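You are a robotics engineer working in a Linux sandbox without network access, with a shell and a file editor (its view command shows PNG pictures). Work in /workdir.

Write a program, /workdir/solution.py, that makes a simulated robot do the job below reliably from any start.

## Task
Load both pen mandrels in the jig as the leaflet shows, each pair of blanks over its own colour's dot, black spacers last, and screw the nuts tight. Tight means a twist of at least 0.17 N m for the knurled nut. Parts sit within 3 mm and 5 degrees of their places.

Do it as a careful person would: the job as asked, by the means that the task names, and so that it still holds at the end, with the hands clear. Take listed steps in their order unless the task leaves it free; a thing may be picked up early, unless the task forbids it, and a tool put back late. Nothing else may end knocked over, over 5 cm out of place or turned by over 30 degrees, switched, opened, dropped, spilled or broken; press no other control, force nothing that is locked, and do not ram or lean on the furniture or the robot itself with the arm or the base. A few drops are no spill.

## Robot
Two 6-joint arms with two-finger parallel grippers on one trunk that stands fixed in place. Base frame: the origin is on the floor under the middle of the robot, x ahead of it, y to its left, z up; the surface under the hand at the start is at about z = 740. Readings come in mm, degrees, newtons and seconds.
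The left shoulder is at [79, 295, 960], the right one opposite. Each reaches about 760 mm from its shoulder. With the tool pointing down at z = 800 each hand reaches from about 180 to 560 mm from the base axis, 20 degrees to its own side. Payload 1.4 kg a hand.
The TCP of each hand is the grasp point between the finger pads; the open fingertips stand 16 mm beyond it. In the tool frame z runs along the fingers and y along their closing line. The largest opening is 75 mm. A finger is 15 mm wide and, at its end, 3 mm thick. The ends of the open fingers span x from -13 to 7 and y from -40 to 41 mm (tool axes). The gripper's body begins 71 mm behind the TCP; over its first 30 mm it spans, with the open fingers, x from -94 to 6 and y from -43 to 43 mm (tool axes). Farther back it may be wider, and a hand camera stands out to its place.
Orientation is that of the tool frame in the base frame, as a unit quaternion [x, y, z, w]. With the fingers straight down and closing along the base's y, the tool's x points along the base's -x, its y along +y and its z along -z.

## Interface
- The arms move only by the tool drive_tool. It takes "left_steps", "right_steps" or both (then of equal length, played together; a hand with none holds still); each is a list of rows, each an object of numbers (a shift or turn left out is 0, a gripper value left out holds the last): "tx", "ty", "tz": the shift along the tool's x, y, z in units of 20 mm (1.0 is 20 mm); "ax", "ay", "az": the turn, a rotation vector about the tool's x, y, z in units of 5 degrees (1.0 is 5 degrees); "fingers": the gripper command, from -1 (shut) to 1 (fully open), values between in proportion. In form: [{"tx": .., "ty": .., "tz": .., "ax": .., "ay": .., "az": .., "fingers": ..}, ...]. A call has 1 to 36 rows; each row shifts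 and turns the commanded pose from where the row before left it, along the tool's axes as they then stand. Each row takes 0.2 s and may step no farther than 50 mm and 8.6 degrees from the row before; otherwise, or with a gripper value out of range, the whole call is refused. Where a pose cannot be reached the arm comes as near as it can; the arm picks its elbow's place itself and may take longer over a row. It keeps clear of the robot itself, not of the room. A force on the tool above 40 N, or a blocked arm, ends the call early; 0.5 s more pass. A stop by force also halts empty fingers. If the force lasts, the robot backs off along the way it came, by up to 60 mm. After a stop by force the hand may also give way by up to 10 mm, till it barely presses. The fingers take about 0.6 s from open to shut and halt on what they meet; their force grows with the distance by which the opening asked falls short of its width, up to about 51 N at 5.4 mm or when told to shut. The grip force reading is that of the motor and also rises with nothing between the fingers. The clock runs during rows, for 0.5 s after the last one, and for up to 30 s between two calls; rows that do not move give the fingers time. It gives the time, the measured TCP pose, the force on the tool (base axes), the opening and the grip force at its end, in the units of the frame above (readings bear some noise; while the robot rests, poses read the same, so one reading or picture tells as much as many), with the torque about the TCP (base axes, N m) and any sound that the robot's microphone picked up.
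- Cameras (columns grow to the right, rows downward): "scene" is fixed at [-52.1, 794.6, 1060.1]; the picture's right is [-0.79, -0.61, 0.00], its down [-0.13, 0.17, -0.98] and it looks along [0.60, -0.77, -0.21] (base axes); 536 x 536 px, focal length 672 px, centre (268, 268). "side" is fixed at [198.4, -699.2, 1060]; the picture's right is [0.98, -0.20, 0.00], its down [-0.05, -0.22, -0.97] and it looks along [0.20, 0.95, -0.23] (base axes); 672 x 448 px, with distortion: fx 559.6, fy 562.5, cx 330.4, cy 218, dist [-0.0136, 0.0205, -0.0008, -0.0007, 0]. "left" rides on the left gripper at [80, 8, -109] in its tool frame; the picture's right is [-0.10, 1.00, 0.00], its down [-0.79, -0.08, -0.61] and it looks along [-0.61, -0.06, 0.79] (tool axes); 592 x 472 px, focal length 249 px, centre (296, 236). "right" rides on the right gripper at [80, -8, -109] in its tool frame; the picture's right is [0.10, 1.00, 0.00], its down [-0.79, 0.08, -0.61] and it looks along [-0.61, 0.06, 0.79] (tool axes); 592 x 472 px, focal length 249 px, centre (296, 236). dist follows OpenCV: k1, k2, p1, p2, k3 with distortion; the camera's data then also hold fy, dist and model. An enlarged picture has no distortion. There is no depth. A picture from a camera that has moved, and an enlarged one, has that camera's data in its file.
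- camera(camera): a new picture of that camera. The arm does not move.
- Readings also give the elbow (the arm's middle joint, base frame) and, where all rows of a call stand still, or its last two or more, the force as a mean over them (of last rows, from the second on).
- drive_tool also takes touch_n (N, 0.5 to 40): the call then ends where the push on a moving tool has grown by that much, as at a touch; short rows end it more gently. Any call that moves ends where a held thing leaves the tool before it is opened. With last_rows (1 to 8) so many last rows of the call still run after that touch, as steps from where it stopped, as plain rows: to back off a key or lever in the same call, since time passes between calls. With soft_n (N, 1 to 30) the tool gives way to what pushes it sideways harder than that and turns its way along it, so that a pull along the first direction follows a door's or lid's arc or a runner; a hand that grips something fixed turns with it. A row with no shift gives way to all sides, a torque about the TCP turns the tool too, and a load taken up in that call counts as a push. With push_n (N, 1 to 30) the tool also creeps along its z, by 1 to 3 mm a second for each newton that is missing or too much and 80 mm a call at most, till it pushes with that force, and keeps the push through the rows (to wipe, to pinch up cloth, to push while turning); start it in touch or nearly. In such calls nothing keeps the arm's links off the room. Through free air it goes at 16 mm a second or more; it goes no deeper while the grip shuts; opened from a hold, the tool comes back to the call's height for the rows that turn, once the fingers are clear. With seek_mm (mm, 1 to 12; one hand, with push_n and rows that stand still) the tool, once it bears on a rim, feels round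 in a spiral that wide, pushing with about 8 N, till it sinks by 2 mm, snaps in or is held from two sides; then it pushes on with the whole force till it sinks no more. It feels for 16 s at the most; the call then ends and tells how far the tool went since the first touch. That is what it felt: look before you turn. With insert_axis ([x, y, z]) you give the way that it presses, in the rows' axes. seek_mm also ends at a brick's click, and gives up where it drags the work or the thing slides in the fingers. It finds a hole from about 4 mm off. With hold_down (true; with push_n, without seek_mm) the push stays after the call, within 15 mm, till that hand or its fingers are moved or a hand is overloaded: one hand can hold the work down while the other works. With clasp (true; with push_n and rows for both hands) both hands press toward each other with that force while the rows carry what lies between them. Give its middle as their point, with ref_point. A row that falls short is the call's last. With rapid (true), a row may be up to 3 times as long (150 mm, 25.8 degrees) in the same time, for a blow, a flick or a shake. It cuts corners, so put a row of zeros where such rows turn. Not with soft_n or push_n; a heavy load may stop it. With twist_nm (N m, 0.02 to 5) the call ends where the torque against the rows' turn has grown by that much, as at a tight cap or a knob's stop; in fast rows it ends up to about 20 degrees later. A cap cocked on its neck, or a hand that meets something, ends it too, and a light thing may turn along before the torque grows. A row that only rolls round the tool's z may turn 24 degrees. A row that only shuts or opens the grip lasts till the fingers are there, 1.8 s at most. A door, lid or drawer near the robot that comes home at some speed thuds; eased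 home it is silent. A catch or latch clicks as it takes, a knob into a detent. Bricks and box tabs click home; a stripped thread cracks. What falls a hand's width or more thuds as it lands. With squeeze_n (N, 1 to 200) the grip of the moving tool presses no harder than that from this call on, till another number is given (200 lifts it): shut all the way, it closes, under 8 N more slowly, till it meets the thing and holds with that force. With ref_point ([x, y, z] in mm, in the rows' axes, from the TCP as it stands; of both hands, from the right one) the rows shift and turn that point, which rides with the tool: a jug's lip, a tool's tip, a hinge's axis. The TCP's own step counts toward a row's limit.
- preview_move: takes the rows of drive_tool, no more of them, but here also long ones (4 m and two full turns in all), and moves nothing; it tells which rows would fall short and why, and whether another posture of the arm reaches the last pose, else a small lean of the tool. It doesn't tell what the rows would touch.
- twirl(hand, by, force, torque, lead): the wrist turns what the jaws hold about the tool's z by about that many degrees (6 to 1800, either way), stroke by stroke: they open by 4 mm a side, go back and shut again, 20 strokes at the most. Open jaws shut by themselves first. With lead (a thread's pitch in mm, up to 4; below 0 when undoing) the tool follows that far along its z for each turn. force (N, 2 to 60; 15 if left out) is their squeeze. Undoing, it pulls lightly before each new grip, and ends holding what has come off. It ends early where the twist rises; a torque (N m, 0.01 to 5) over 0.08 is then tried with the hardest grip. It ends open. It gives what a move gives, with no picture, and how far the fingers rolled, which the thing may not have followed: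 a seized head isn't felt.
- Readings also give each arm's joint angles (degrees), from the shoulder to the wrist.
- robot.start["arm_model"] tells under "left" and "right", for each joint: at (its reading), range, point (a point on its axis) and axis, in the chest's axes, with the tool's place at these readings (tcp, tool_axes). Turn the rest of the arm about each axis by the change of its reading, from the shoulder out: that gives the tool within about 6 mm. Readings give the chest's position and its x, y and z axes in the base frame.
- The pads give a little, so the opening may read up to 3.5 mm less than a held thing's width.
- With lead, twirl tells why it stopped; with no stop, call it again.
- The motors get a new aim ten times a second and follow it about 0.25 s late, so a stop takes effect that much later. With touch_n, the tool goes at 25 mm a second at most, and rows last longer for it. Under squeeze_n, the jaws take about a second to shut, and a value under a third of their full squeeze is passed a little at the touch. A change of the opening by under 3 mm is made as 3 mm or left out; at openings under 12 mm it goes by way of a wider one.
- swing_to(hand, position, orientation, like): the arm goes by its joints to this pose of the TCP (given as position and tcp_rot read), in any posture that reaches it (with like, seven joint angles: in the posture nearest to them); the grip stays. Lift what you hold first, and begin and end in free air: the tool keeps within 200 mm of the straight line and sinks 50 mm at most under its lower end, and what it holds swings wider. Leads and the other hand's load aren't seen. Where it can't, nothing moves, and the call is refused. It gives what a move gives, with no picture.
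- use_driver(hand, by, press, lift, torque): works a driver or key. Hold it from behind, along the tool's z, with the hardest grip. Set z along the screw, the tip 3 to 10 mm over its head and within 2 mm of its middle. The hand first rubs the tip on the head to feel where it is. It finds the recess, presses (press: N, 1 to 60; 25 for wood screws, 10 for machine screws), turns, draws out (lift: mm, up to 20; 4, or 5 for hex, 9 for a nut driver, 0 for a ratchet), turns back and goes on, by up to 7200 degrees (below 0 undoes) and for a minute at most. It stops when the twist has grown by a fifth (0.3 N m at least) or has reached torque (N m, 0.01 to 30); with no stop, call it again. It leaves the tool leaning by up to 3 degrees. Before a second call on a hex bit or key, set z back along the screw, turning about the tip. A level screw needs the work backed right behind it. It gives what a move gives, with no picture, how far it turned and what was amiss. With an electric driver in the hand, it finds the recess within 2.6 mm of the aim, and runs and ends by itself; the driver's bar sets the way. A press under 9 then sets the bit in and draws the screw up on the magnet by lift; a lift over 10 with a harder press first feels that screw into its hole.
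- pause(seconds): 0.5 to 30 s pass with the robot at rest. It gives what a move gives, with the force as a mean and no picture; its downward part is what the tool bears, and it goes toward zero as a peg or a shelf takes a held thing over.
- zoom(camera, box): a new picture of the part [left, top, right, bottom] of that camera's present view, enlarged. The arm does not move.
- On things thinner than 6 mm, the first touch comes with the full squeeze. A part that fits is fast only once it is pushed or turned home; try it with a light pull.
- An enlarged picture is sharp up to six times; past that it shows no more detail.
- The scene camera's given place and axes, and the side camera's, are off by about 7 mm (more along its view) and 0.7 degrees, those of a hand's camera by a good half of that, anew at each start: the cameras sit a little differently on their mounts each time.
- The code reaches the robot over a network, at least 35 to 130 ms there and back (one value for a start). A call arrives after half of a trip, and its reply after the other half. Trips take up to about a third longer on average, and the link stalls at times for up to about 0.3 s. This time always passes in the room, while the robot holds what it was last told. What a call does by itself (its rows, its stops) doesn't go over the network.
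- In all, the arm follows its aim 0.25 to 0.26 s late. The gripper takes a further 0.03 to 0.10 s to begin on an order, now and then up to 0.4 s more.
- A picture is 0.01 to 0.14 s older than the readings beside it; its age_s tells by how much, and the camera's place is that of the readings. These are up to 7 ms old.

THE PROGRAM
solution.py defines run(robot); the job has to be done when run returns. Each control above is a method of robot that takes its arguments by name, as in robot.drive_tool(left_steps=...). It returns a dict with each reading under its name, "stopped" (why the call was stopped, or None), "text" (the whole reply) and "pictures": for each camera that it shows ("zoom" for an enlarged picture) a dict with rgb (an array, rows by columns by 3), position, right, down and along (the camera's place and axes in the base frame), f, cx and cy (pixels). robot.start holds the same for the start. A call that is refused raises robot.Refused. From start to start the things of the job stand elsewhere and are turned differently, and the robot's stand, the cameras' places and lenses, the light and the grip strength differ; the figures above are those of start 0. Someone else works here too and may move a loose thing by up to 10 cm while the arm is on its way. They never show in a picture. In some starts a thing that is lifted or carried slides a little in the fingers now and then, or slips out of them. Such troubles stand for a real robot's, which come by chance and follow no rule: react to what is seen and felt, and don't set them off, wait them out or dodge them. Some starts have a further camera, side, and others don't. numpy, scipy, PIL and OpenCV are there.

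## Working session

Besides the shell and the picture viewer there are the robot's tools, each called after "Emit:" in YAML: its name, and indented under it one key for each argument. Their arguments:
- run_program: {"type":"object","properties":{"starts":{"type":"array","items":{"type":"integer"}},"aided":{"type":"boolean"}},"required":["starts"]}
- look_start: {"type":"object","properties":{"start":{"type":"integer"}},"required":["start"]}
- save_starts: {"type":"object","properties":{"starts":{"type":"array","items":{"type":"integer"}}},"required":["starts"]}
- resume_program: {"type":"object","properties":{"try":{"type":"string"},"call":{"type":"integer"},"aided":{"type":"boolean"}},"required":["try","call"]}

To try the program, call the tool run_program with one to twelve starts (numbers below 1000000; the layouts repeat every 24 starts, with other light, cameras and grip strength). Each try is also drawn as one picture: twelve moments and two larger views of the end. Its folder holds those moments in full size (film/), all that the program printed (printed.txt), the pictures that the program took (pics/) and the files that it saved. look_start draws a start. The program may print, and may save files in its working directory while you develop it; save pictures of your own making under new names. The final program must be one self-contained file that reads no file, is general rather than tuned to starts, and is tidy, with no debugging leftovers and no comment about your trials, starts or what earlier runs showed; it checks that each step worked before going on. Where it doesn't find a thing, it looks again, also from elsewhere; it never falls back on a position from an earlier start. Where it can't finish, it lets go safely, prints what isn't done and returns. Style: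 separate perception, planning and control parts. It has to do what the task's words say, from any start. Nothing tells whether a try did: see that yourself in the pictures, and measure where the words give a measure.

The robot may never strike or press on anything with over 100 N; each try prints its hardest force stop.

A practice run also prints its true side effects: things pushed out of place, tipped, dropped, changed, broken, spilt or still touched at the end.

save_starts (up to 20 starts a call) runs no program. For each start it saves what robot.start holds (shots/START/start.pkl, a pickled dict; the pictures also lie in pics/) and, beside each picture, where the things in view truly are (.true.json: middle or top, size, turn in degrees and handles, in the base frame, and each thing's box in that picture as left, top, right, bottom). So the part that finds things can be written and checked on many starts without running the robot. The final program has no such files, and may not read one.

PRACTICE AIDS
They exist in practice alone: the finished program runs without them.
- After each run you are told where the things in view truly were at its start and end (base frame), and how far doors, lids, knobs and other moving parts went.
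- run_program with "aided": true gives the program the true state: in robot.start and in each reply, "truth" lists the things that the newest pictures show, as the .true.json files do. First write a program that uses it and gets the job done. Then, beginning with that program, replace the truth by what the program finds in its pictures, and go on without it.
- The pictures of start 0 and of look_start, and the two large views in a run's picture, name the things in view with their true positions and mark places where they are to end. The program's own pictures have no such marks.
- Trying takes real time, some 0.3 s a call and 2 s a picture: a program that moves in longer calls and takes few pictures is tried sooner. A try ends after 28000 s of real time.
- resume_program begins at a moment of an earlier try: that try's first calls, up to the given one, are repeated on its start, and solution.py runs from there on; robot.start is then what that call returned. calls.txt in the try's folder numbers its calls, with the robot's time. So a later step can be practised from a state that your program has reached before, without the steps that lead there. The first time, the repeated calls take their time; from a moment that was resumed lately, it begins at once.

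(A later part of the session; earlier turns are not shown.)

```bash
cd /workdir; cat src/e_control.py src/f_survey.py
```

```text
# ======================================================================================
# Control
# ======================================================================================

# Degrees by which each joint trails its aim: without load, for each N m of load, and to one side.
FRICTION = np.array([0.37, 0.65, 1.0, 0.75, 0.85, 0.85])
LOAD_FRICTION = np.array([0, 0.095, 0, 0.25, 0, 0])
BIAS = np.array([0.0, -0.35, -0.1, 0.0, 0.0, 0.0])
COMPLIANCE = np.array([0, 0.6, 0.7, 5, 5, 5])             # degrees for each N m that a held thing adds
STICTION = np.array([0.45, 0.6, 0.45, 0.4, 0.4, 0.35])
TAP_GAIN = np.array([0.45, 0.38, 0.48, 0.4, 0.42, 0.38])   # how far a joint follows a tap of one row
GEAR_PLAY, READING_NOISE = 0.15, 0.1
STRETCHED = 44.0                                         # with the elbow straighter, a tap throws the hand about
STAGE = 40.0


class Arm:
    """One arm with its hand and camera."""

    def __init__(self, robot, side, world):
        self.robot, self.side, self.world = robot, side, world
        self.chain = Chain(robot.start, side)
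        self.play, self.joints, self.load = np.zeros(6), self.chain.zero, None
        self.stiction = np.array([STICTION] * 2)         # downward and upward, as last felt
        self.drift = np.zeros(6)                         # by how much moves have lately missed
        self.read(robot.start)
        self.aim = self.joints
        self.command = self.chain.read_pose(self.joints)

    # ---- Readings

    def read(self, reply):
        self.reply = reply
        pose = pose_of(self.reading("position"), Rotation.from_quat(self.reading("tcp_rot")).as_matrix())
        self.moved_to(self.chain.joints_at(pose, self.reading("joint angles")[JOINTS], [0.05] * 3 + [0.1] * 3))

    def reading(self, name):
        return np.array(self.reply[f"{self.side}_{name}"], float)

    def moved_to(self, joints):
        change = joints - self.joints
        self.play = np.clip(self.play + change * (np.abs(change) > READING_NOISE) / GEAR_PLAY, -1, 1)
        self.joints = joints

    gap = property(lambda self: float(self.reading("finger_gap")))
    twist = property(lambda self: float(self.reading("torque")[2]))
    pose = property(lambda self: self.chain.pose(self.joints, self.play))
    held = property(lambda self: self.load.posed(self.pose @ self.load.pose))

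    def view(self, box):
        """An enlarged picture, with the camera where it truly is."""
        view = View(self.robot.zoom(camera=self.side, box=[int(edge) for edge in box])["pictures"]["zoom"])
        tool = view.pose @ np.linalg.inv(self.chain.read_mount)
        self.moved_to(self.chain.joints_at(tool, self.joints, [0.05] * 3 + [0.01] * 3))
        view.pose = self.pose @ self.chain.mount()
        return view

    def wide_view(self):
        """The half of the picture that the hand leaves free, at twice the size."""
        width, height = self.frame.size // 2
        left, right = self.view((0, 0, width, height)), self.view((width, 0, 2 * width, height))
        gain = np.median((left.rgb[:, -1] + 1.0) / (right.rgb[:, 0] + 1.0), 0)
        halves = [left.rgb / np.maximum(gain, 1), right.rgb * np.minimum(gain, 1)]
        left.rgb, left.pose = np.hstack(halves).round().astype(np.uint8), right.pose
        return left

    def close_view(self, points, border=8.0):
        """An enlarged picture of these points, with a border in mm."""
        frame = self.frame
        pixels = frame.project(points)
        reach = np.ptp(pixels, axis=0) / 2 + border * frame.focal / frame.depth(points).min()
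        half = frame.size / 2 * np.clip((2 * reach / frame.size).max(), 1 / 6, 1)
        middle = np.clip((pixels.min(0) + pixels.max(0)) / 2, half, frame.size - half)
        return self.view(np.r_[middle - half, middle + half].round())

    @property
    def frame(self):
        """The camera as it now stands, without a new picture."""
        view = copy(self.chain.lens)
        view.pose = self.pose @ self.chain.mount()
        return view

    # ---- Moves

    def rows_to(self, aim, rapid):
        """The rows that take the commanded pose to these joint aims."""
        goal, rows = self.chain.read_pose(aim), []
        shift, turn = np.split(difference(goal, self.command), 2)
        count = int(max(np.linalg.norm(shift) / 49, np.linalg.norm(turn) / 8.5) / (1 + 2 * rapid)) + 1
        for _ in range(count):
            values = np.r_[shift @ self.command[:3, :3] / 20, turn @ self.command[:3, :3] / 5] / count
            rows.append(dict(zip(("tx", "ty", "tz", "ax", "ay", "az"), values.tolist())))
            self.command = pose_of(self.command[:3, 3] + shift / count, turned(turn / count) @ self.command[:3, :3])
        self.command, self.aim = goal, aim
        self.moved_to(np.clip(self.joints, aim - 3.5 * FRICTION, aim + 3.5 * FRICTION))
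        return rows

    def drive(self, aims, **options):
        """Go through joint aims, a row each."""
        self.send([row for aim in aims for row in self.rows_to(aim, "rapid" in options)], **options)

    def send(self, rows, **options):
        for first in range(0, len(rows), 36):
            self.read(self.robot.drive_tool(**{f"{self.side}_steps": rows[first:first + 36]}, **options))
            stopped = self.reply["stopped"] or any("out of reach" in key for key in self.reply) and "out of reach"
            if stopped:
                self.aim, self.command = self.joints, self.chain.read_pose(self.joints)
                self.resync()
                raise Stopped(f"the {self.side} arm was stopped: {stopped}")

    def resync(self):
        """Tell the arm its commanded pose outright; rows only tell it steps, whose errors add up."""
        with suppress(self.robot.Refused):
            self.read(self.robot.swing_to(hand=self.side, position=self.command[:3, 3].tolist(),
                                          orientation=Rotation.from_matrix(self.command[:3, :3]).as_quat().tolist(),
                                          like=self.reading("joint angles").tolist()))

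    def friction(self, joints):
        return FRICTION + LOAD_FRICTION * np.abs(self.chain.loads(joints))

    def bias(self, joints):
        """The middle of the friction's band: the aim that leaves each joint free of it."""
        if self.load is None:
            return BIAS + self.drift
        lifts = np.degrees(self.chain.jacobian(self.chain.links(joints), self.load.middle)[..., 2, :]) / 1000
        return BIAS + self.drift + COMPLIANCE * WEIGHTS[self.load.kind] * lifts

    def glide(self, way, rest=2, **options):
        """Go through joint poses, a row each, with aims that lead them by the friction."""
        way = np.vstack([way] + [way[-1]] * rest)
        leads = [np.clip((self.aim - self.bias(self.joints) - self.joints) / self.friction(self.joints), -1, 1)]
        for step in np.diff(way, axis=0, prepend=[self.joints]):
            leads.append(np.clip(leads[-1] + step / 0.15, -1, 1))
        self.drive(way + self.bias(way) + leads[1:] * self.friction(way), **options)

    def tap(self, wanted):
        """Move the joints by small angles: a short, strong aim breaks their friction."""
        before, way = self.joints, np.sign(wanted)
        index = (way > 0).astype(int), np.arange(6)
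        middle = before + self.bias(before)
        kick = way * (self.friction(before) + self.stiction[index]) + wanted / TAP_GAIN
        self.drive([middle, middle + kick, middle + wanted, middle + wanted], rapid=True)
        self.play[0] = 0.0                               # the jolt leaves the first joint anywhere in its play
        short = (np.abs(wanted) - (self.joints - before) * way) * np.abs(way)
        stuck = (short > 0.85 * np.abs(wanted)) & (way != 0)
        self.stiction[index] = np.clip(self.stiction[index] + 0.1 * stuck + np.clip(short, -0.25, 0.1) / 2, -0.3, 1.1)

    def miss(self, goal, point=(0, 0, 0)):
        """The shift of a point of the tool, and the turn, that would take the tool to the goal."""
        offset = pose_of(point, np.eye(3))
        return difference(goal @ offset, self.pose @ offset)

    def settle(self, goal, level, upright, turn=1.0, point=(0, 0, 0), tries=16):
        """Bring the tool within these tolerances of the goal; tells whether that was reached."""
        allowed, stretched = np.array([level, level, upright, turn, turn, turn]), self.joints[2] < STRETCHED
        for _ in range(2 if stretched else tries):
            miss = self.miss(goal, point) / allowed
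            if np.linalg.norm(miss) < 1:
                return True
            slope = self.chain.jacobian(self.chain.links(self.joints), point) / allowed[:, None]
            effects = np.linalg.norm(slope, axis=0)
            for held_still in (1e6, 0.0):                # the first joint has most play, so it is spared if it can be
                wanted = np.linalg.solve(slope.T @ slope + np.diag(0.03 * effects ** 2 + 0.3 + held_still * np.eye(6)[0]),
                                         slope.T @ miss)
                if np.linalg.norm(miss - slope @ wanted) < 0.8:
                    break
            if stretched or np.abs(wanted[:3]).max() > 1.0 or np.abs(wanted).max() > 2.0:
                self.follow([self.reach(goal)], 12)
            else:
                worth = np.abs(wanted) * effects
                self.tap(np.clip(wanted, -0.6, 0.6) * (worth > min(0.3, worth.max() / 2)))
        return np.linalg.norm(self.miss(goal, point) / allowed) < 1

    def follow(self, way, step=45.0, rest=2):
        self.glide(paced([self.joints, *way], step), rest)

    def straight(self, *goals, step=9.0, **options):
        """Move the tool along straight lines through these poses."""
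        pose, poses = self.pose, []
        for goal in goals:
            change = difference(goal, pose)
            count = int(np.linalg.norm(change * TURN_WEIGHT) / step) + 2
            shares = np.linspace(0, 1, count + 1)[1:, None]
            poses += list(pose_of(pose[:3, 3] + shares * change[:3], turned(shares * change[3:]) @ pose[:3, :3]))
            pose = goal
        way, reached = self.chain.solve(np.array(poses), self.joints)
        if not reached.all():
            raise Barred(f"the {self.side} arm can't go straight to its goal")
        self.glide(way, **options)

    def nodded(self, joints, depth):
        """These joints, with the hand lowered by the shoulder alone."""
        return joints + [0, -depth / self.chain.jacobian(self.chain.links(joints))[2, 1], 0, 0, 0, 0]

    def nod(self, depth):
        """Lower the hand in a way that lets no other joint stray."""
        self.glide(np.linspace(self.joints, self.nodded(self.joints, depth), 6)[1:])

    def above(self, pose, depth):
        """The pose from which a nod of that depth leads to this one."""
        return self.chain.pose(self.nodded(self.reach(pose), -depth))

    def swing(self, pose, centre, first, last, step=6.0, **options):
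        """Turn the tool from a pose about the upright through centre, from one angle to another."""
        count = int(abs(last - first) / step) + 2
        angles = np.interp(np.arange(1.0, count + 1), [0, 1, count - 1, count], [0, 0.5, count - 1.5, count - 1]) / (count - 1)
        way, reached = self.chain.solve(swung(pose, centre, first + angles * (last - first)))
        if not reached.all():
            raise Barred(f"the {self.side} arm can't swing round the nut")
        self.glide(way, **options)

    def back_off(self):
        """Out from between the things, by the way that leaves most room."""
        steps, options = np.linspace(0.2, 1, 5)[:, None], []
        for back, up in ((0, 50), (STAND_OFF, 0), (STAND_OFF, 20), (30, 45), (0, 20)):
            goals = shifted(self.pose, steps * (up * UP - back * forward(self.pose)))
            joints, reached = self.chain.solve(goals, self.joints)
            if reached.all():
                options.append((clearance(self.chain, joints, self.world.solids(), self.gap, self.load).sum(), goals[-1]))
        if options:
            self.straight(max(options, key=lambda option: option[0])[1])

    def travel(self, goal, watch=None):
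        """Go through free air to these joint readings; watch is called after each short stage."""
        self.resync()
        way = route(self.chain, self.joints, goal, self.world.solids(), self.gap, self.load)
        if way is None:
            raise Barred(f"the {self.side} arm has no free way")
        if watch:
            rows = paced(way, 25)
            gone = np.linalg.norm(np.diff(self.chain.pose(rows)[:, :3, 3], axis=0), axis=1).cumsum()
            for stage in np.split(rows, np.flatnonzero(np.diff(gone // STAGE, prepend=0)) + 1):
                self.glide(stage)
                watch()
        else:
            self.follow(way[1:])
            self.drift += 0.2 * np.clip(goal - self.joints, -1, 1) * (np.abs(goal - way[-2]) > 1.5)

    def reach(self, pose):
        """Joint readings for a pose near the present one, or else in the usual posture."""
        for near in (self.joints, None)[::1 if level_distance(pose[:3, 3], self.pose[:3, 3]) < 100 else -1]:
            joints, reached = self.chain.solve(pose, near)
            if reached:
                return joints
        raise Barred(f"the {self.side} arm can't reach its goal")

    def rise(self):
        """From the start, straight up to over the tallest thing."""
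        place = self.pose[:3, 3] * [1, 1, 0] + (TABLE + 312) * UP
        axes = tool_axes(bearing(place - self.chain.points[0]), 22)
        self.follow([self.chain.solve(pose_of(place, axes), self.joints)[0]])

    def park(self):
        """Out of the other arm's way."""
        outward = np.sign(self.chain.points[0, 1]) * 60
        place = self.chain.points[0] * [1, 1, 0] + 290 * heading(outward) + (TABLE + 315) * UP
        goal = self.chain.solve(pose_of(place, tool_axes(outward, 20)))[0]
        if span(goal, self.joints) > 60:
            self.travel(goal)

    # ---- Fingers

    def work_fingers(self, fingers, **options):
        with suppress(Stopped):                          # a stop halts the fingers, but eases the arm
            return self.send([{"fingers": fingers}, {}], **options)
        self.send([{"fingers": fingers}, {}], **options)

    def open(self, gap=FULL_GAP):
        self.load = None
        self.work_fingers(2 * min(gap / FULL_GAP, 1.0) - 1)

    def shut(self, force):
        self.work_fingers(-1.0, squeeze_n=force)

class Survey:
    """Looks over the table with both hands, calibrates the arms and maps what it finds."""

    def __init__(self, arms, world):
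        self.arms, self.world = arms, world
        self.shots, self.fingertips = [], {}
        self.random = np.random.default_rng(0)
        cells = np.stack(np.meshgrid(*[np.arange(*ends, 30) for ends in AREA], TABLE), -1).reshape(-1, 3) + OVER_FLOOR
        self.cells = cells[np.min([level_distance(cells, arm.chain.points[0]) for arm in arms], 0) < 700]
        self.unseen = np.ones(len(self.cells))

    def take_turn(self, arm):
        for other in self.arms:
            if other is not arm:
                other.park()

    def shoot(self, arm):
        view = arm.wide_view()
        sightings = [(part.kind, view.project(part.middle), part.score, part.yaw) for part in find_parts(view, 0.52)]
        view.forget()
        self.unseen *= 1 - 0.75 * in_sight(arm.chain, arm.joints[None], self.cells, self.world.screens())[0]
        return Shot(arm.chain, arm.joints, arm.play, view, sightings)

    def learn(self, arm):
        """Take a shot and let it correct the calibration."""
        known = [part for part, _ in gather(self.shots, 16)]
        self.shots.append(self.shoot(arm))
        align(self.shots[-1], known)
        self.calibrate(22)

    def calibrate(self, tolerance):
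        return adjust([arm.chain for arm in self.arms], self.shots, gather(self.shots, tolerance), self.fingertips)

    def interest(self, places):
        """What a look at each cell is worth: most where it is unseen and near to these places."""
        nearest = level_distance(self.cells[:, None], places).min(1)
        return self.unseen * (0.15 + np.exp(-(nearest / 170) ** 2))

    def go_to_best(self, arm, poses, merit):
        for index in np.argsort(-merit)[:8]:
            way = route(arm.chain, arm.joints, poses[index], self.world.solids(), arm.gap, arm.load)
            with suppress(Stopped):
                if way:
                    return arm.follow(way[1:], rest=4)
        raise Trouble(f"the {arm.side} arm finds no place to look from")

    def high_poses(self, arm):
        """Poses to look down from, and how well each shows each cell."""
        self.take_turn(arm)
        poses = viewpoints(arm.chain, self.world, 900, TABLE + 295, (8, 38), self.random)
        return poses, in_sight(arm.chain, poses, self.cells, self.world.screens())

    def explore(self, arm, looks):
        """Look from above at the parts of the table that have been seen least."""
        poses, sight = self.high_poses(arm)
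        for _ in range(looks):
            marks = np.array([part.middle for part, _ in gather(self.shots, 16)]).reshape(-1, 3)
            overlap = np.minimum(in_sight(arm.chain, poses, marks, self.world.screens()).sum(1), 4) + 0.5
            self.go_to_best(arm, poses, sight @ self.interest(marks if len(marks) else [[400.0, 0, TABLE]]) * overlap)
            self.learn(arm)

    def refine(self, arm, looks):
        """Look at the parts from postures like those of the work, each unlike those before."""
        self.take_turn(arm)
        poses = viewpoints(arm.chain, self.world, 900, TABLE + 130, (20, 48), self.random)
        marks = np.array([part.middle for part, members in gather(self.shots, 12) if len(members) > 1])
        sight = np.minimum(in_sight(arm.chain, poses, marks, self.world.screens()).sum(1), 7)
        for _ in range(looks):
            before = np.array([shot.joints for shot in self.shots if shot.chain is arm.chain])
            self.go_to_best(arm, poses, sight * np.linalg.norm(poses[:, None] - before, axis=-1).min(1) ** 0.7)
            self.learn(arm)

    def see_fingertips(self, arm):
        views = [shot.view for shot in self.shots if shot.chain is arm.chain]
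        own = copy(views[0])
        own.pose = arm.chain.mount()
        self.fingertips[arm.chain] = find_fingertips(views, own.project(FINGERTIP * [[1, -1, 1], [1, 1, 1]]))

    def map_fixtures(self):
        views = [shot.view for shot in self.shots]
        jig, rack = find_jig(views), find_mandrels(views)
        if jig and rack:
            self.world.jig, self.world.bodies = jig, [jig, *rack]
        return bool(jig and rack)

    def map_parts(self):
        """Put the best-seen parts of each kind on the map; tells whether all are there."""
        self.world.bodies = [body for body in self.world.bodies if body not in self.world.loose(*PARTS)]
        views = [shot.view for shot in self.shots]
        for part, members in sorted(gather(self.shots, 10), key=lambda group: -group[0].score):
            if (len(self.world.of_kind(part.kind)) < COUNTS[part.kind] and len(members) > 1
                    and all(level_distance(part.at, other.at) > 12 for other in self.world.bodies)):
                self.world.bodies.append(confirm(part, views, [3, 3, 0, 0, 0, 10 * (part.kind in BLANKS)], (3, 2, 2)))
        return not self.world.missing()

    def map_clutter(self):
        solids = [solid for body in self.world.bodies for solid in solids_of(body)]
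        circles = find_clutter([shot.view for shot in self.shots], lambda cells: distances(cells + UP, solids) < 25)
        self.world.clutter = [column(place, radius + 20) for place, radius in circles]

    def run(self):
        for arm in self.arms:
            arm.rise()
        for attempt in range(4):
            for arm in self.arms:
                self.explore(arm, 3 if attempt else 5)
            self.calibrate(14)
            if self.map_fixtures():
                break
        else:
            raise Trouble("the jig and the mandrels were not found")
        self.map_parts()
        self.map_clutter()
        for arm in self.arms[::-1]:
            self.refine(arm, 5)
            self.see_fingertips(arm)
        for attempts_left in (2, 1, 0):
            self.calibrate(10)
            self.map_fixtures()
            if self.map_parts() or not attempts_left:
                break
            for arm in self.arms:
                self.explore(arm, 2)
        self.map_clutter()
        self.world.mark_spots()
        self.cells = np.vstack([self.cells, *map(perches_of, self.world.fixtures)])
        self.world.stacks = [Stack(self.world.jig, side) for side in (1, -1)]

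    # ---- Things that have gone astray

    def masked(self, arm, view, bodies):
        for hull in finger_hulls(arm.pose, arm.gap) + [hull for body in bodies for hull in hulls_of(body)]:
            view.hide(hull)
        return view

    def is_new(self, place, least, without=()):
        """Whether a place is this far from all that the map holds."""
        return AREA[0][0] - 30 < place[0] < AREA[0][1] and distances(place[None], self.world.solids(without))[0] > least

    def strays(self, arm, shot, lost):
        """The missing things that close views show where a shot has something that is not on the map."""
        view, tried, found = self.masked(arm, shot.view, self.world.bodies), [], []
        patches = sorted(find_patches(view), key=lambda patch: level_distance(view.at_height(patch[0], TABLE), lost))
        for pixel, kinds in [(pixel, (kind,)) for kind, pixel, *_ in shot.sightings] + patches:
            place = view.at_height(pixel, TABLE + 8)
            kinds = [kind for kind in self.world.missing() if kind in kinds]
            new = self.is_new(place, 5) or "mandrel" in kinds and self.is_new(view.at_height(pixel, TABLE + SHANK + 13), 5)
            if (kinds and new and len(tried) < 7 and level_distance(place, view.eye) < 520
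                    and all(level_distance(place, other) > 10 for other in tried)):
                tried.append(place)
                close = self.masked(arm, arm.close_view(place[None], 75 if "mandrel" in kinds else 35), self.world.bodies)
                found.append(max((identify(seen_toward(kind, close, close.project(place)), close) for kind in kinds),
                                 key=lambda body: body.score))
        return [body for body in found if body.score > 0.55 and self.is_new(body.middle, 3)]

    def perched(self, arm):
        """The missing parts that close views show on the jig or on the rack."""
        found = []
        for fixture, kind in product(self.world.fixtures, set(self.world.missing()) & set(PARTS)):
            places = perches_of(fixture)
            places = places[in_sight(arm.chain, arm.joints[None], places, self.world.screens())[0] > 0.7] - OVER_FLOOR
            if len(places) > 5:
                close = self.masked(arm, arm.close_view(places, 20), self.world.of_kind(*PARTS))
                found.append(identify([body.moved(place) for place in places for body in resting_poses(kind)], close))
        return [body for body in found if body.score > 0.55]

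    def review(self, lost):
        """Find what the map lacks, beginning round the place where it was lost; two looks have to agree."""
        self.shots, self.unseen, earlier, latest = [], np.ones(len(self.cells)), [], []
        for arm in sorted(self.arms, key=lambda arm: level_distance(arm.chain.points[0], lost)) * 3:
            poses, sight = self.high_poses(arm)
            for _ in range(4):
                wanted = self.interest([lost]) + sum(40 * (level_distance(self.cells, body.middle) < 30) for body in latest)
                self.go_to_best(arm, poses, sight @ wanted * (span(poses, arm.joints) > 150))
                self.shots.append(self.shoot(arm))
                earlier, latest = earlier + latest, self.strays(arm, self.shots[-1], lost)
                latest += self.perched(arm) if len(self.shots) > 2 else []
                for body, other in product(latest, earlier):
                    if agree(body, other) and body.kind in self.world.missing() and self.is_new(body.middle, 1, self.world.fixtures):
                        best = max(body, other, key=lambda each: each.score)
                        best = best.moved((body.middle + other.middle) / 2 - best.middle)
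                        self.world.bodies.append(handier(self.arms, self.world, best))
                if not self.world.missing():
                    return
        raise Hopeless(f"a thing is not found again ({', '.join(self.world.missing())})")
```

```bash
cd /workdir; sed -n 1,270p src/g_skills.py
```

```text
# ======================================================================================
# Skills
# ======================================================================================

LOOSE_SQUEEZE, USUAL_SQUEEZE, FULL_SQUEEZE = 1, 22, 200
SQUEEZE = {"mandrel": FULL_SQUEEZE, "nut": 30}
SNUG, TIGHT = 0.13, 0.28                                 # N m; the job asks for 0.17 at least
NUT_GAP = 46.0
CARRIED = TABLE + JIG_HEIGHT + 14                        # the height of a carried mandrel's lower end
HIGHEST_HOLD = 148.0                                     # on a mandrel; from higher, its hexagon is out of sight
HANGING_HOLD = 172.0                                     # from here up, its tip clears the palm of an upright hand
READY = 7.0                                              # over the tip, which a held part then leaves in sight


def tip_of(stack, bare=MANDREL - 40):
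    """A mandrel with the piece to aim by: its tip, or the spacer right under it."""
    if stack.needs == "nut":
        low = stack.filled - HEIGHTS["spacer"]
        return replace(stack.bodies[0], feature=partial(raised_contour, kind="spacer", low=low), pivot=low + 8)
    return replace(stack.bodies[0], feature=partial(tip_contour, bare=max(bare, stack.filled + 2)), pivot=MANDREL - 6)


class Worker:
    """What one arm can do with the parts."""

    def __init__(self, arm, world):
        self.arm, self.world = arm, world

    # ---- Looking

    def look(self, body, radius, turning=(0, 0, 0), farther=0.03, least=0.55, held=False):
        """A close look at a body that lies within radius mm of where it is thought to be."""
        arm = self.arm
        view = arm.close_view(contour(body, arm.frame.eye)[0], radius)
        screens = [other for other in self.world.of_kind("mandrel", *PARTS) if level_distance(other.at, body.at) > 14
                   and level_distance(other.at, view.eye) < level_distance(body.at, view.eye)]
        for screen in screens + [arm.held] if arm.load and not held else screens:
            for hull in hulls_of(screen):
                view.hide(hull)
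        found = locate(body, view, radius, turning, farther, 1.5 * (held and body.height > 30))
        if body.kind == "mandrel" and body.lying:        # its rod looks the same all along
            found = found.moved(found.axes[:, 2] * ((body.middle - found.middle) @ found.axes[:, 2]))
        if found.score < least:
            raise Unseen(f"the {body.kind} is not seen where it should be")
        return Fix(found, unit(found.middle - view.eye), 1.0 if body.kind in PARTS or body.feature else 2.0, view)

    def holds(self):
        load = self.arm.load
        return load is not None and self.arm.gap > min(width_of(load), load.height) - 4

    @property
    def held_at(self):
        """How far from its lower end the mandrel is held."""
        return self.arm.load.local(ROD_PINCH)[2]

    def find_held_mandrel(self, sunk):
        """Look for the mandrel where it was, then wherever it may have slid, swung and rolled to."""
        arm, hangs = self.arm, self.held_at > HANGING_HOLD
        held = collar_of(arm.held, SOCKET_DEPTH + 2) if sunk and not hangs else shank_of(arm.held)
        pinch = carried(arm.pose, arm.load.point([[0, 0, self.held_at]]) * [1, 0, 1])[0]
        view = arm.close_view(pinch - np.outer([100, 225] if hangs else [20, 105], held.axes[:, 2]), 40 if hangs else 22)
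        search = partial(find_pinched, held, pinch, arm.pose[:3, 1], view)
        found = search(self.held_at + evenly(3, 1.5), evenly(1.5, 1.5), evenly(8, 8))
        if found.score < 0.72:
            holds, swings = (np.arange(165, 237, 5), evenly(21, 1.2)) if hangs else (np.arange(85, 170, 2.5), evenly(24, 3))
            found = max(found, search(holds, swings, np.arange(-30, 30, 7.5)), key=lambda body: body.score + 0.03 * (body is found))
        if found.score > 0.5:
            return found
        if not hangs and shows_bare_rod(held, pinch, view):
            raise Slid("the mandrel has slid through the fingers")
        raise Unseen("the mandrel is not seen in the hand")

    def find_held_part(self, turning):
        """Look for the part where it was, then where it may have slid or swung to."""
        held, pads = self.arm.held, self.arm.pose[:3, 1]
        axis, clear = held.axes[:, 2], 0.48 if held.kind == "steel" else 0.58
        fixes = [self.look(held, 6, turning * axis, farther=0.0, least=0.0, held=True)]
        for swing in (0, 18):
            if fixes[-1].body.score > clear:
                break
            rough = self.look(held.moved(-5 * UP), 15, swing * pads, least=0.0, held=True).body
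            fixes.append(self.look(rough, 4, swing / 4 * pads, farther=0.0, least=0.0, held=True))
            fixes[-1].body.score -= 0.08 * bool(swing)
        fix = max(fixes, key=lambda each: each.body.score)
        if fix.body.score < 0.33:
            raise Unseen(f"the {held.kind} is not seen in the hand")
        found = fix.body
        if found.axes[:, 2] @ axis < 0.998:
            return found
        expected = held.moved(axis * ((found.at - held.at) @ axis))   # unless it has swung, the grip tells its distance too
        blend = combined([Fix(expected, fix.sight, 0.5), fix], 0.5)
        return found.moved(fix.sight * ((blend.middle - found.middle) @ fix.sight))

    def look_at_load(self, turning=0.0, sunk=False):
        """Correct where the held thing sits between the fingers."""
        arm = self.arm
        if not self.holds():
            raise Trouble(f"the {arm.load.kind} is not in the hand")
        found = self.find_held_mandrel(sunk) if arm.load.kind == "mandrel" else self.find_held_part(turning)
        print("   load", (found.at - arm.held.at).round(1), turn_of(found.axes @ arm.held.axes.T).round(1), "%.2f" % found.score)
        arm.load = found.posed(np.linalg.inv(arm.pose) @ found.pose)

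    def watch_mandrel(self):
        """A mandrel that slides stays between the fingers, so only a look tells."""
        before = self.held_at
        try:
            self.look_at_load()
        except Slid:
            raise
        except Unseen:
            return
        if self.held_at > min(before + 8, HIGHEST_HOLD):
            raise Slid("the mandrel has slid in the fingers")

    def carry(self, pose):
        """Take the held thing through free air, to this pose of the tool."""
        self.arm.travel(self.arm.reach(pose), self.watch_mandrel if self.arm.load.kind == "mandrel" else None)

    def holding(self, pose):
        """The tool's pose that puts the held thing at this one."""
        return pose @ np.linalg.inv(self.arm.load.pose)

    # ---- Taking

    def close_on(self, body, grip):
        """Shut the fingers, which pull the body into line with their pads."""
        arm = self.arm
        arm.shut(SQUEEZE.get(body.kind, USUAL_SQUEEZE))
        least, most = [body.height if grip.endwise else width_of(body, askew) for askew in (0, 45 * bool(grip.askew))]
        if not least - 4 < arm.gap < most + 2.5:
            raise Trouble(f"the fingers did not close on the {body.kind} as they should")
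        arm.load = load = body.posed(np.linalg.inv(arm.pose) @ body.pose)
        if not grip.endwise:
            pinch = load.point([0, 0, grip.height])
            axes = turned(np.degrees(np.cross(load.axes[:, 2], unit(load.axes[:, 2] * [1, 0, 1])))) @ load.axes
            askew = wrap(bearing(axes[1]), 90) * (body.kind in BLANKS and not grip.askew)
            arm.load = replace(load, at=pinch * [1, 0, 1] - grip.height * axes[:, 2], axes=axes @ yawed(askew))

    def lift(self, part, grip, height):
        """Raise a part just gripped; if it has slid in the fingers, set it back."""
        arm = self.arm
        arm.straight(shifted(arm.pose, height * UP))
        self.look_at_load(45 * bool(grip.askew))
        if arm.load.local(grip.pinch)[2] > part.height + 1.5:
            arm.straight(shifted(arm.pose, min(part.middle[2] - arm.held.middle[2], 0) * UP), step=7)
            arm.open(arm.gap + 2 * JAW_ROOM)
            self.world.bodies.append(part)
            arm.back_off()
            raise Retry(f"the {part.kind} slid in the fingers")

    def raise_mandrel(self):
        """Lift the held mandrel over rack and jig."""
        arm = self.arm
        for _ in range(3):
            arm.straight(shifted(arm.pose, max(CARRIED - arm.held.at[2], 0) * UP))
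            self.look_at_load()
            if self.held_at > HIGHEST_HOLD:
                break
            if arm.held.at[2] > CARRIED - 8:
                return
        raise Slid("the mandrel has slid too far in the fingers")

    def hang_mandrel(self, *way):
        """Ease the grip, go this way and stand the hand up, so that the mandrel swings to hang under it."""
        arm, yaw, held_at = self.arm, self.arm.held.yaw, max(self.held_at, HANGING_HOLD + 1)
        arm.shut(LOOSE_SQUEEZE)
        arm.straight(*way, hanging_pose(arm, (arm.pose, *way)[-1]))
        arm.shut(FULL_SQUEEZE)
        plumb = pose_of(carried(arm.pose, np.array([ROD_PINCH]))[0] - held_at * UP, yawed(yaw))
        arm.load = arm.load.posed(np.linalg.inv(arm.pose) @ plumb)

    def come_from_the_side(self, mandrel, grip, azimuth):
        """Put the open fingers round a standing mandrel; returns it as it was seen."""
        arm, tool = self.arm, grip.tool(azimuth)
        arm.open(30)
        arm.travel(arm.reach(shifted(mandrel.pose @ tool, -STAND_OFF * forward(mandrel.pose @ tool))))
        fixes = [self.look(collar_of(mandrel), 12, 30 * UP)]
        if abs(wrap(fixes[0].body.yaw - mandrel.yaw)) > 12:
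            mandrel.at, mandrel.axes = fixes[0].body.at, fixes[0].body.axes
            raise Retry("the mandrel is turned")
        arm.straight(fixes[0].body.pose @ tool)
        found = combined(fixes + [self.look(fixes[0].body, 5, 3 * UP)])
        arm.settle(found.pose @ tool, 1.0, 2.5)
        return found

    def come_from_above(self, part, grip, azimuth):
        """Put the open fingers round a thing on the table; returns it as it was seen."""
        arm, tool, hover = self.arm, grip.tool(azimuth), hover_height(part, grip) * UP
        turning = UP * (10 if part.lying else 4 * (part.kind in BLANKS))
        if part.kind == "mandrel":
            part = rod_of(part, grip.height)
        arm.open(grip.opening(part))
        arm.travel(arm.reach(shifted(part.pose @ tool, hover)))
        least = 0.3 if part.lying and part.kind == "steel" else 0.55   # its flank mirrors the table
        fixes = [self.look(part, 12, turning, least=least)]
        found = combined([Fix(part, UP, 0.0), *fixes], 3.0)
        arm.settle(shifted(found.pose @ tool, hover), 2.0, 6.0, 2.0)
        arm.straight(arm.above(found.pose @ tool, 5), step=7)
        for _ in range(3):
            with suppress(Trouble):                      # from this low, a neighbour may hide it
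                fixes.append(self.look(found, 5, farther=0.0, least=min(least, 0.45)))
                found = combined(fixes)
            ready = arm.above(found.pose @ tool, 5)
            if np.hypot(*arm.miss(ready)[:2]) < 1.5:
                break
            arm.settle(ready, 1.1, 2.5, 1.5)
        arm.nod(0.5 - arm.miss(found.pose @ tool)[2])
        print("   pick", arm.miss(found.pose @ tool)[:3])
        return found

    def take(self, body, grip, azimuth):
        arm, standing_mandrel = self.arm, body.kind == "mandrel" and not body.lying
        found = (self.come_from_the_side if standing_mandrel else self.come_from_above)(body, grip, azimuth)
        body.at, body.axes = found.at, found.axes
        if np.linalg.norm(arm.miss(found.pose @ grip.tool(azimuth))[:3]) > 6:
            raise Retry(f"the fingers do not get round the {body.kind}")
        self.close_on(found, grip)
        self.world.bodies.remove(body)
        if standing_mandrel:
            self.raise_mandrel()
        elif body.kind == "mandrel":
            self.hang_mandrel(*shifted(raised(arm.chain, arm.pose, body, grip.height), 6 * UP))
        elif body.lying:
            arm.straight(shifted(arm.pose, (hover_height(body, grip) + 10) * UP))
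        else:
            self.lift(body, grip, hover_height(body, grip) + 10)

    # ---- Fitting

    def upright_at(self, place, azimuth):
        """The pose of the held thing, upright at a place, with the fingers pointing along azimuth."""
        own = np.linalg.inv(self.arm.load.pose)
        return pose_of(place, yawed(azimuth - bearing(forward(own))))

    def bring(self, pose, step=6.0):
        """Move the held thing straight to a pose; returns how far above it the thing stays."""
        self.arm.straight(self.holding(pose), step=step)
        return self.arm.held.at[2] - pose[2, 3]

    def retreat(self):
        self.arm.straight(shifted(self.arm.pose, -STAND_OFF * forward(self.arm.pose)))

    def let_go(self):
        self.arm.open(width_of(self.arm.load) + 2 * JAW_ROOM + 2)
        self.retreat()

    def resting_at(self, place, grip, azimuth):
        """The tool's pose that rests the held part at a place; where the hand can't get so low, the part leans."""
        if place.lying:
            return place.pose @ grip.tool(azimuth)
        azimuth += place.yaw + grip.askew
        tool = self.holding(self.upright_at(np.zeros(3), azimuth))
        lean = max(np.degrees(np.arccos(-tool[2, 2])) - steepest(place), 0)
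        return pose_of(place.at + PARTS[place.kind][0] * np.sin(np.radians(lean)) * UP, turned(lean * heading(azimuth + 90))) @ tool

    def put_down(self, place, grip, azimuth):
        """Leave the held part on the table, as place shows it; returns it as it should now stand."""
        arm, hover = self.arm, (place.height - grip.height + 27) * UP
        self.carry(shifted(self.resting_at(place, grip, azimuth), hover))
        with suppress(Unseen):                           # the table stops it in any case
            self.look_at_load()
        goal = self.resting_at(place, grip, azimuth)
        arm.straight(arm.above(goal, 6), step=7)
        arm.nod((1.5 if place.lying else 3) - arm.miss(goal)[2])
        part = Body(place.kind, np.r_[arm.held.at[:2], place.at[2]], yawed(arm.held.yaw))
        arm.open(grip.opening(part))
        arm.straight(shifted(arm.pose, hover), step=7)
        return part
```

```bash
cd /workdir; sed -n 270,511p src/g_skills.py; cat src/h_job.py
```

```text
    def see_standing(self, part):
        found = self.look(part, 9, 6 * UP * (part.kind in BLANKS)).body
        self.world.bodies.append(replace(found, at=np.r_[found.at[:2], part.at[2]]))

    def enter(self, mouth):
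        """Feel the held mandrel's taper into a hole."""
        arm = self.arm
        self.carry(self.holding(shifted(mouth, 14 * UP)))
        for offset in feeling_round(2.5):
            self.look_at_load()
            arm.settle(self.holding(shifted(mouth, offset + 3 * UP)), 0.8, 3.0, point=arm.load.at)
            if self.bring(shifted(mouth, offset - 22 * UP)) < 6.5:
                return
            self.bring(shifted(mouth, offset + 4 * UP))
        raise Trouble("the mandrel does not enter its hole")

    def stand_on_table(self):
        """Stand the held mandrel on a free spot."""
        arm = self.arm
        arm.straight(shifted(arm.pose, max(CARRIED - arm.held.at[2], 0) * UP))
        pose = parking_pose(arm, self.world)
        if pose is None:
            raise Barred("there is no place to stand the mandrel on")
        arm.travel(arm.reach(self.holding(shifted(pose, (CARRIED - TABLE) * UP))))
        self.bring(shifted(pose, 12 * UP))
        with suppress(Unseen):
            self.look_at_load()
        arm.settle(self.holding(shifted(pose, 8 * UP)), 4.0, 4.0, point=arm.load.at, tries=5)
        for depth in range(0, 70, 6):
            left = self.bring(shifted(pose, -depth * UP)) + depth
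            print("   lower", depth, "%.1f" % left, arm.held.at.round(1), arm.held.axes[:, 2])
            if left > 5:
                break
        return Body("mandrel", arm.held.at * [1, 1, 0] + TABLE * UP, yawed(arm.held.yaw))

    def set_mandrel_aside(self):
        """Let go of a mandrel where it stands safely, so that it can be gripped anew."""
        arm, hole = self.arm, None
        try:
            self.look_at_load(sunk=True)
            if arm.held.at[2] < TABLE + RACK_HEIGHT - 15 and self.held_at < HANGING_HOLD:
                hole = hole_under(self.world, arm.held.at)
        except Slid:                                     # it may reach down to the table
            longest = np.clip(arm.pose[2, 3] - TABLE, self.held_at, MANDREL)
            arm.load = arm.load.moved((self.held_at - longest) * arm.load.axes[:, 2])
            hole = hole_under(self.world, arm.pose[:3, 3])
            if hole is None:
                arm.straight(shifted(arm.pose, (CARRIED - TABLE) * UP))
                self.hang_mandrel()
                self.look_at_load()
        except Unseen:
            pass
        self.world.bodies.append(self.stand_on_table() if hole is None else Body("mandrel", hole, yawed(arm.held.yaw)))
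        arm.open(FULL_GAP / 2)
        self.retreat()

    def find_socket(self, stack, tool):
        """Place a socket by looking past the held mandrel on both sides."""
        socket, ahead, fixes = Body("socket", stack.socket, self.world.jig.axes), forward(tool), []
        left = np.cross(UP, ahead) * np.sign(np.cross(UP, ahead) @ (self.arm.pose - tool)[:3, 3])
        for side in (45, -45):
            self.carry(shifted(tool, side * left - outlook(self.arm.chain, tool, socket.at) * ahead))
            fixes.append(self.look(socket, 9))
        return combined(fixes)

    def insert_mandrel(self, stack, azimuth):
        arm, jig = self.arm, self.world.jig
        axes = self.upright_at(stack.socket, azimuth)[:3, :3]
        axes = yawed(wrap(jig.yaw - bearing(axes[:, 0]), 60)) @ axes
        socket = self.find_socket(stack, self.holding(pose_of(stack.socket + 18 * UP, axes)))
        self.enter(pose_of(socket.at, axes))
        mandrel = Body("mandrel", socket.at - (SHANK + SOCKET_DEPTH) * UP, jig.axes)
        for twist in (0, 5, -5, 10, -10, 18, -18, 0):
            if self.bring(pose_of(mandrel.at - 4 * UP, yawed(twist) @ axes)) < 7.5:
                break
            self.look_at_load(sunk=True)
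        self.look_at_load(sunk=True)
        found = arm.held
        print("   stand", (found.point(COLLAR_TOP * UP) - mandrel.point(COLLAR_TOP * UP)).round(1))
        if np.linalg.norm((found.point(SHANK * UP) - mandrel.point(SHANK * UP)) / [7, 7, 2 * SOCKET_DEPTH]) > 1:
            raise Trouble("the mandrel is not in its socket")
        self.world.bodies.append(mandrel)
        self.let_go()
        with suppress(Unseen):
            found = self.look(collar_of(mandrel, SOCKET_DEPTH + 2), 14, 30 * UP, least=0.45).body
        if found.at[2] - mandrel.at[2] > 5:
            mandrel.at, mandrel.axes = mandrel.at + SOCKET_DEPTH * UP, yawed(found.yaw)
            raise Retry("the mandrel stands too high in its socket")
        stack.bodies.append(mandrel)

    def aim_at_tip(self, stack, azimuth, offset, fixes):
        """Hold the part over the rod, from where a nod puts it on the tip."""
        arm = self.arm
        for attempt in range(8):
            tip = combined(fixes)
            ready = arm.above(self.holding(self.upright_at(tip.top + offset, azimuth)), READY)
            miss = arm.miss(ready, arm.load.at)
            if attempt == 0:
                arm.straight(ready)
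                self.look_at_load()
            elif np.hypot(*miss[:2]) < 0.7 + 0.05 * attempt and abs(miss[2]) < 2.5:
                break
            else:
                arm.settle(ready, 0.55, 2.0, 2.0, point=arm.load.at, tries=8)
            fixes.append(self.look(tip, 5, least=0.25))
        stack.shift(tip.top - stack.bodies[0].top)

    def engage(self, stack, azimuth):
        """Put the held part's bore over the rod's tip; a part that meets the tip slides ahead on it."""
        arm = self.arm
        self.carry(self.holding(self.upright_at(stack.bodies[0].top + 26 * UP, azimuth)))
        for ahead in (-0.4, -1.5, -0.4, -3.0, 1.5):
            fixes = [self.look(tip_of(stack), 8, least=0.25)]
            self.aim_at_tip(stack, azimuth, ahead * heading(azimuth), fixes)
            top = stack.bodies[0].top
            arm.nod(arm.held.at[2] - top[2] + 9)
            print("   engage", ahead, arm.held.at - top, np.array([(f.body.top - top) @ f.sight for f in fixes]).round(1))
            if top[2] - arm.held.at[2] > 4.5 and level_distance(top, arm.held.at) < 5:
                return
            arm.nod(-16)
        raise Trouble(f"the {arm.load.kind} does not go onto the rod")

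    def see_seated(self, stack, part):
        """Enter a part in its stack once it is seen to sit there."""
        arm, pose = self.arm, self.arm.pose
        for aside in (0, 25, -25):
            with suppress(Trouble):
                if aside:
                    arm.travel(arm.reach(shifted(pose, aside * pose[:3, 1] - 15 * forward(pose))))
                found = self.look(part, 7, 45 * UP * (part.kind in BLANKS), least=0.42).body
                print("   seated %.2f" % found.score, found.at - part.at, "yaw %.0f" % wrap(found.yaw - self.world.jig.yaw, 90))
                if abs(found.at[2] - part.at[2]) < 5:
                    stack.bodies.append(part)
                    return self.world.bodies.append(part)
        raise Unseen(f"the {part.kind} is not seen on the rod")

    def look_on_rod(self, stack, kind, grip, azimuth):
        """A part that was lost at the rod may have slid down it."""
        part = Body(kind, np.zeros(3), yawed(azimuth))
        part.at = stack.bodies[0].point(NUT_START * UP) if kind == "nut" else stack.seat(part)
        tool = pose_of(part.at, np.eye(3)) @ grip.tool(azimuth)
        rise = max(stack.entry(part)[2] - part.at[2] - 80, 0)
        self.arm.travel(self.arm.reach(shifted(tool, rise * UP - STAND_OFF * forward(tool))))
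        with suppress(Unseen):
            self.see_seated(stack, part)

    def thread_part(self, stack, azimuth):
        """Lead the held part down the rod as far as the hand can go, and let it slide home."""
        arm = self.arm
        self.engage(stack, azimuth)
        top, seat = stack.bodies[0].top, stack.seat(arm.load)
        start, part = self.holding(self.upright_at(top, azimuth)), arm.load.posed(self.upright_at(seat, azimuth))
        depth = free_depth(arm, start, top[2] - seat[2] - 2, self.world)
        arm.straight(shifted(start, -min(depth, part.height + THREAD + 4) * UP))
        apart = 0.0
        with suppress(Unseen):
            apart = level_distance(self.look(tip_of(stack, MANDREL), 12, least=0.4).body.top, arm.held.top)
        print("   apart %.1f" % apart)
        if apart > 6.5:
            arm.straight(shifted(start, 2 * READY * UP))
            raise Trouble(f"the {part.kind} went past the rod")
        with suppress(Stopped):
            arm.straight(shifted(start, -depth * UP))
        print("   lowered", "%.0f of %.0f" % (depth, top[2] - seat[2]), arm.miss(shifted(start, -depth * UP))[:3].round(1))
        self.let_go()
        self.see_seated(stack, part)

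    # ---- The nut

    def start_nut(self, stack, azimuth):
        """Slide the nut down to where the thread takes it, and give it its first turn."""
        arm = self.arm
        self.engage(stack, azimuth)
        seat = stack.bodies[0].point([0, 0, NUT_START])
        nut, start = arm.load.posed(self.upright_at(seat, azimuth)), self.holding(self.upright_at(seat - UP, azimuth))
        with suppress(Stopped):
            arm.nod(arm.held.at[2] - seat[2] + 3)
            arm.swing(start, seat, 0, max(free_turn(arm, start, seat, self.world.solids(stack.bodies)), -90), twist_nm=SNUG)
        arm.open(NUT_GAP)
        arm.swing(start, seat, -arm.miss(start)[5], 0, 8)
        self.retreat()
        self.see_seated(stack, nut)

    def wrench(self, start, centre):
        """Turn a snug nut in small steps; returns the greatest twist that two readings agreed on."""
        arm = self.arm
        arm.swing(start, centre, 0, -6, 3)
        idle = max(0.02, arm.twist)
        arm.shut(FULL_SQUEEZE)
        twists, gaps = [0.0], []
        for angle in np.arange(-6, -50, -2.0):
            arm.swing(start, centre, angle, angle - 2)
            twists.append(arm.twist - idle)
            gaps.append(arm.gap)
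            if twists[-1] > TIGHT:
                arm.send([{}])
                twists[-1] = min(twists[-1], arm.twist - idle + 0.03)
            if twists[-1] > TIGHT or arm.gap < 2 * PARTS["nut"][0] - 4:
                break
        print("   wrench idle %.2f" % idle, np.array(twists), np.array(gaps))
        return max(twists)

    def line_up(self, stack, tool, look):
        """Put the open fingers round the nut; returns the tool's pose."""
        arm, nut = self.arm, stack.bodies[-1]
        if look:
            arm.resync()
            with suppress(Unseen):
                stack.shift((self.look(nut, 4, farther=0.0, least=0.35).body.at - nut.at) * [0.5, 0.5, 1])
        arm.settle(nut.pose @ tool, 1.8, 3.0, 2.0, tries=5)
        return nut.pose @ tool

    def screw_down(self, stack, grip, azimuth):
        """Turn the nut stroke by stroke till it is snug, then wrench it tight."""
        arm, nut, tool = self.arm, stack.bodies[-1], grip.tool(azimuth)
        nut.axes = np.eye(3)
        arm.open(NUT_GAP)
        arm.travel(arm.reach(shifted(nut.pose @ tool, -STAND_OFF * forward(tool))))
        stack.shift(self.look(nut, 8, least=0.35).body.at - nut.at)
        arm.straight(nut.pose @ tool)
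        sweep = free_turn(arm, nut.pose @ tool, nut.at, self.world.solids(stack.bodies))
        twist = 0.0
        for stroke in range(12 + int(8 * 360 / max(-sweep, 30))):
            start = self.line_up(stack, tool, twist > SNUG or stroke % 3 == 0)
            try:
                if twist >= SNUG:
                    twist = self.wrench(start, nut.at)
                else:
                    arm.shut(USUAL_SQUEEZE)
                    arm.swing(start, nut.at, 0, sweep, twist_nm=SNUG)
            except Stopped:
                twist = SNUG
            angle = -arm.miss(start)[5]
            print("   stroke", stroke, "%.0f" % angle, arm.gap, "%.2f" % twist, "over spacer %.1f" % (nut.at[2] - stack.bodies[-2].top[2]))
            nut.at = nut.at + angle / 360 * PITCH * UP
            arm.open(NUT_GAP)
            arm.swing(start, nut.at, angle, 0, 8)
            if twist > TIGHT:
                stack.tight = True
                return self.retreat()
        raise Trouble("the nut does not get tight")

# ======================================================================================
# The job
# ======================================================================================

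class Job:
    MOST_SETBACKS = 20

    def __init__(self, robot):
        self.world = World()
        self.arms = [Arm(robot, side, self.world) for side in ("left", "right")]
        self.survey = Survey(self.arms, self.world)
        self.worker, self.transfer = None, None          # these stay set while a step is unfinished
        self.lost, self.doubted = None, []

    def call_up(self, arm):
        self.survey.take_turn(arm)
        self.worker = Worker(arm, self.world)
        return self.worker

    def take(self, transfer):
        worker, body = self.call_up(transfer.arm), transfer.body
        try:
            worker.take(body, transfer.grip, transfer.taking)
        except Trouble as trouble:
            self.world.mishaps.append((transfer.arm.chain, body.pose @ transfer.grip.tool(transfer.taking)))
            if not isinstance(trouble, (Retry, Barred)):
                self.doubt(body)
            raise

    def doubt(self, body):
        """A thing that was not where the map has it is taken off the map; one in a hole only the third time."""
        self.doubted.append(body)
        if body in self.world.bodies and (hole_under(self.world, body.at) is None or self.doubted.count(body) > 2):
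            self.world.bodies.remove(body)

    def put_down(self, place, azimuth):
        """A part that has lain may roll or tip back, so it is left to be searched for."""
        part, self.lost = self.worker.put_down(place, self.transfer.grip, azimuth), place.at
        if not self.transfer.body.lying:
            self.worker.see_standing(part)

    def deliver(self, transfer):
        worker, goal, grip, kind = self.worker, transfer.goal, transfer.grip, transfer.body.kind
        if goal is None:
            return worker.set_mandrel_aside()
        if isinstance(goal, Body):
            return self.put_down(goal, transfer.leaving)
        fit_in = {"mandrel": worker.insert_mandrel, "nut": worker.start_nut}.get(kind, worker.thread_part)
        for attempts_left in (3, 2, 1, 0):
            try:
                return fit_in(goal, self.world.jig.yaw + transfer.leaving)
            except Trouble as trouble:
                if not worker.holds():
                    raise
                if not attempts_left:
                    entry = pose_of(goal.entry(transfer.body), self.world.jig.axes)
                    self.world.mishaps.append((transfer.arm.chain, entry @ grip.tool(transfer.leaving)))
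                    raise
                print(f"Trying again: {trouble}.")
            if kind == "mandrel":
                worker.raise_mandrel()
            else:
                worker.arm.back_off()

    def recover(self):
        """Get the hand empty and into the open after a setback."""
        worker, arm, transfer = self.worker, self.worker.arm, self.transfer
        kind, goal, self.lost = transfer.body.kind, transfer.goal, arm.pose[:3, 3]
        if worker.holds() and kind == "mandrel":
            return worker.set_mandrel_aside()
        if worker.holds():
            arm.back_off()
            return self.put_down(transfer.body, transfer.taking)
        arm.open(min(arm.gap + 2 * JAW_ROOM, FULL_GAP))
        arm.back_off()
        if (isinstance(goal, Stack) and goal.bodies and goal.needs == kind and kind in self.world.missing()
                and level_distance(self.lost, goal.socket) < 80):
            worker.look_on_rod(goal, kind, transfer.grip, self.world.jig.yaw + transfer.leaving)

    def step(self):
        """Do the next thing that is left to do."""
        loose_nuts = [stack for stack in self.world.stacks if stack.needs is None and not stack.tight]
        if self.worker:
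            self.recover()
        elif self.world.missing():
            self.survey.review(self.world.jig.at if self.lost is None else self.lost)
        elif loose_nuts:
            arm, grip, azimuth = best_wrench(self.arms, self.world, loose_nuts[0])
            self.call_up(arm).screw_down(loose_nuts[0], grip, azimuth)
        else:
            transfer = next_transfer(self.arms, self.world)
            if transfer is None:
                raise Hopeless("no hand can get at the next part")
            self.transfer = transfer
            self.take(transfer)
            self.deliver(transfer)
        self.worker = None

    def work(self):
        self.survey.run()
        setbacks = 0
        while self.worker or not all(stack.tight for stack in self.world.stacks):
            try:
                self.step()
            except Trouble as trouble:
                print(f"Setback: {trouble}.")
                setbacks += 1
                if setbacks > self.MOST_SETBACKS:
                    raise Hopeless("there were too many setbacks") from trouble

    def finish(self):
        """Leave the hands empty and clear, and tell what is left undone."""
        for _ in range(2):
            with suppress(Trouble):
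                if self.worker:
                    self.recover()
                self.worker = None
        for arm in self.arms:
            with suppress(Trouble):
                arm.park()
        for stack in self.world.stacks:
            if stack.needs:
                print(f"The {stack.colour} side still lacks: {', '.join(ORDER[len(stack.bodies):])}.")
            elif not stack.tight:
                print(f"The nut on the {stack.colour} side is not tight.")


def run(robot):
    job = Job(robot)
    try:
        job.work()
        print("Both mandrels are loaded and their nuts are tight.")
    except (Hopeless, Trouble) as reason:
        print(f"The job is not done: {reason}.")
    job.finish()
```

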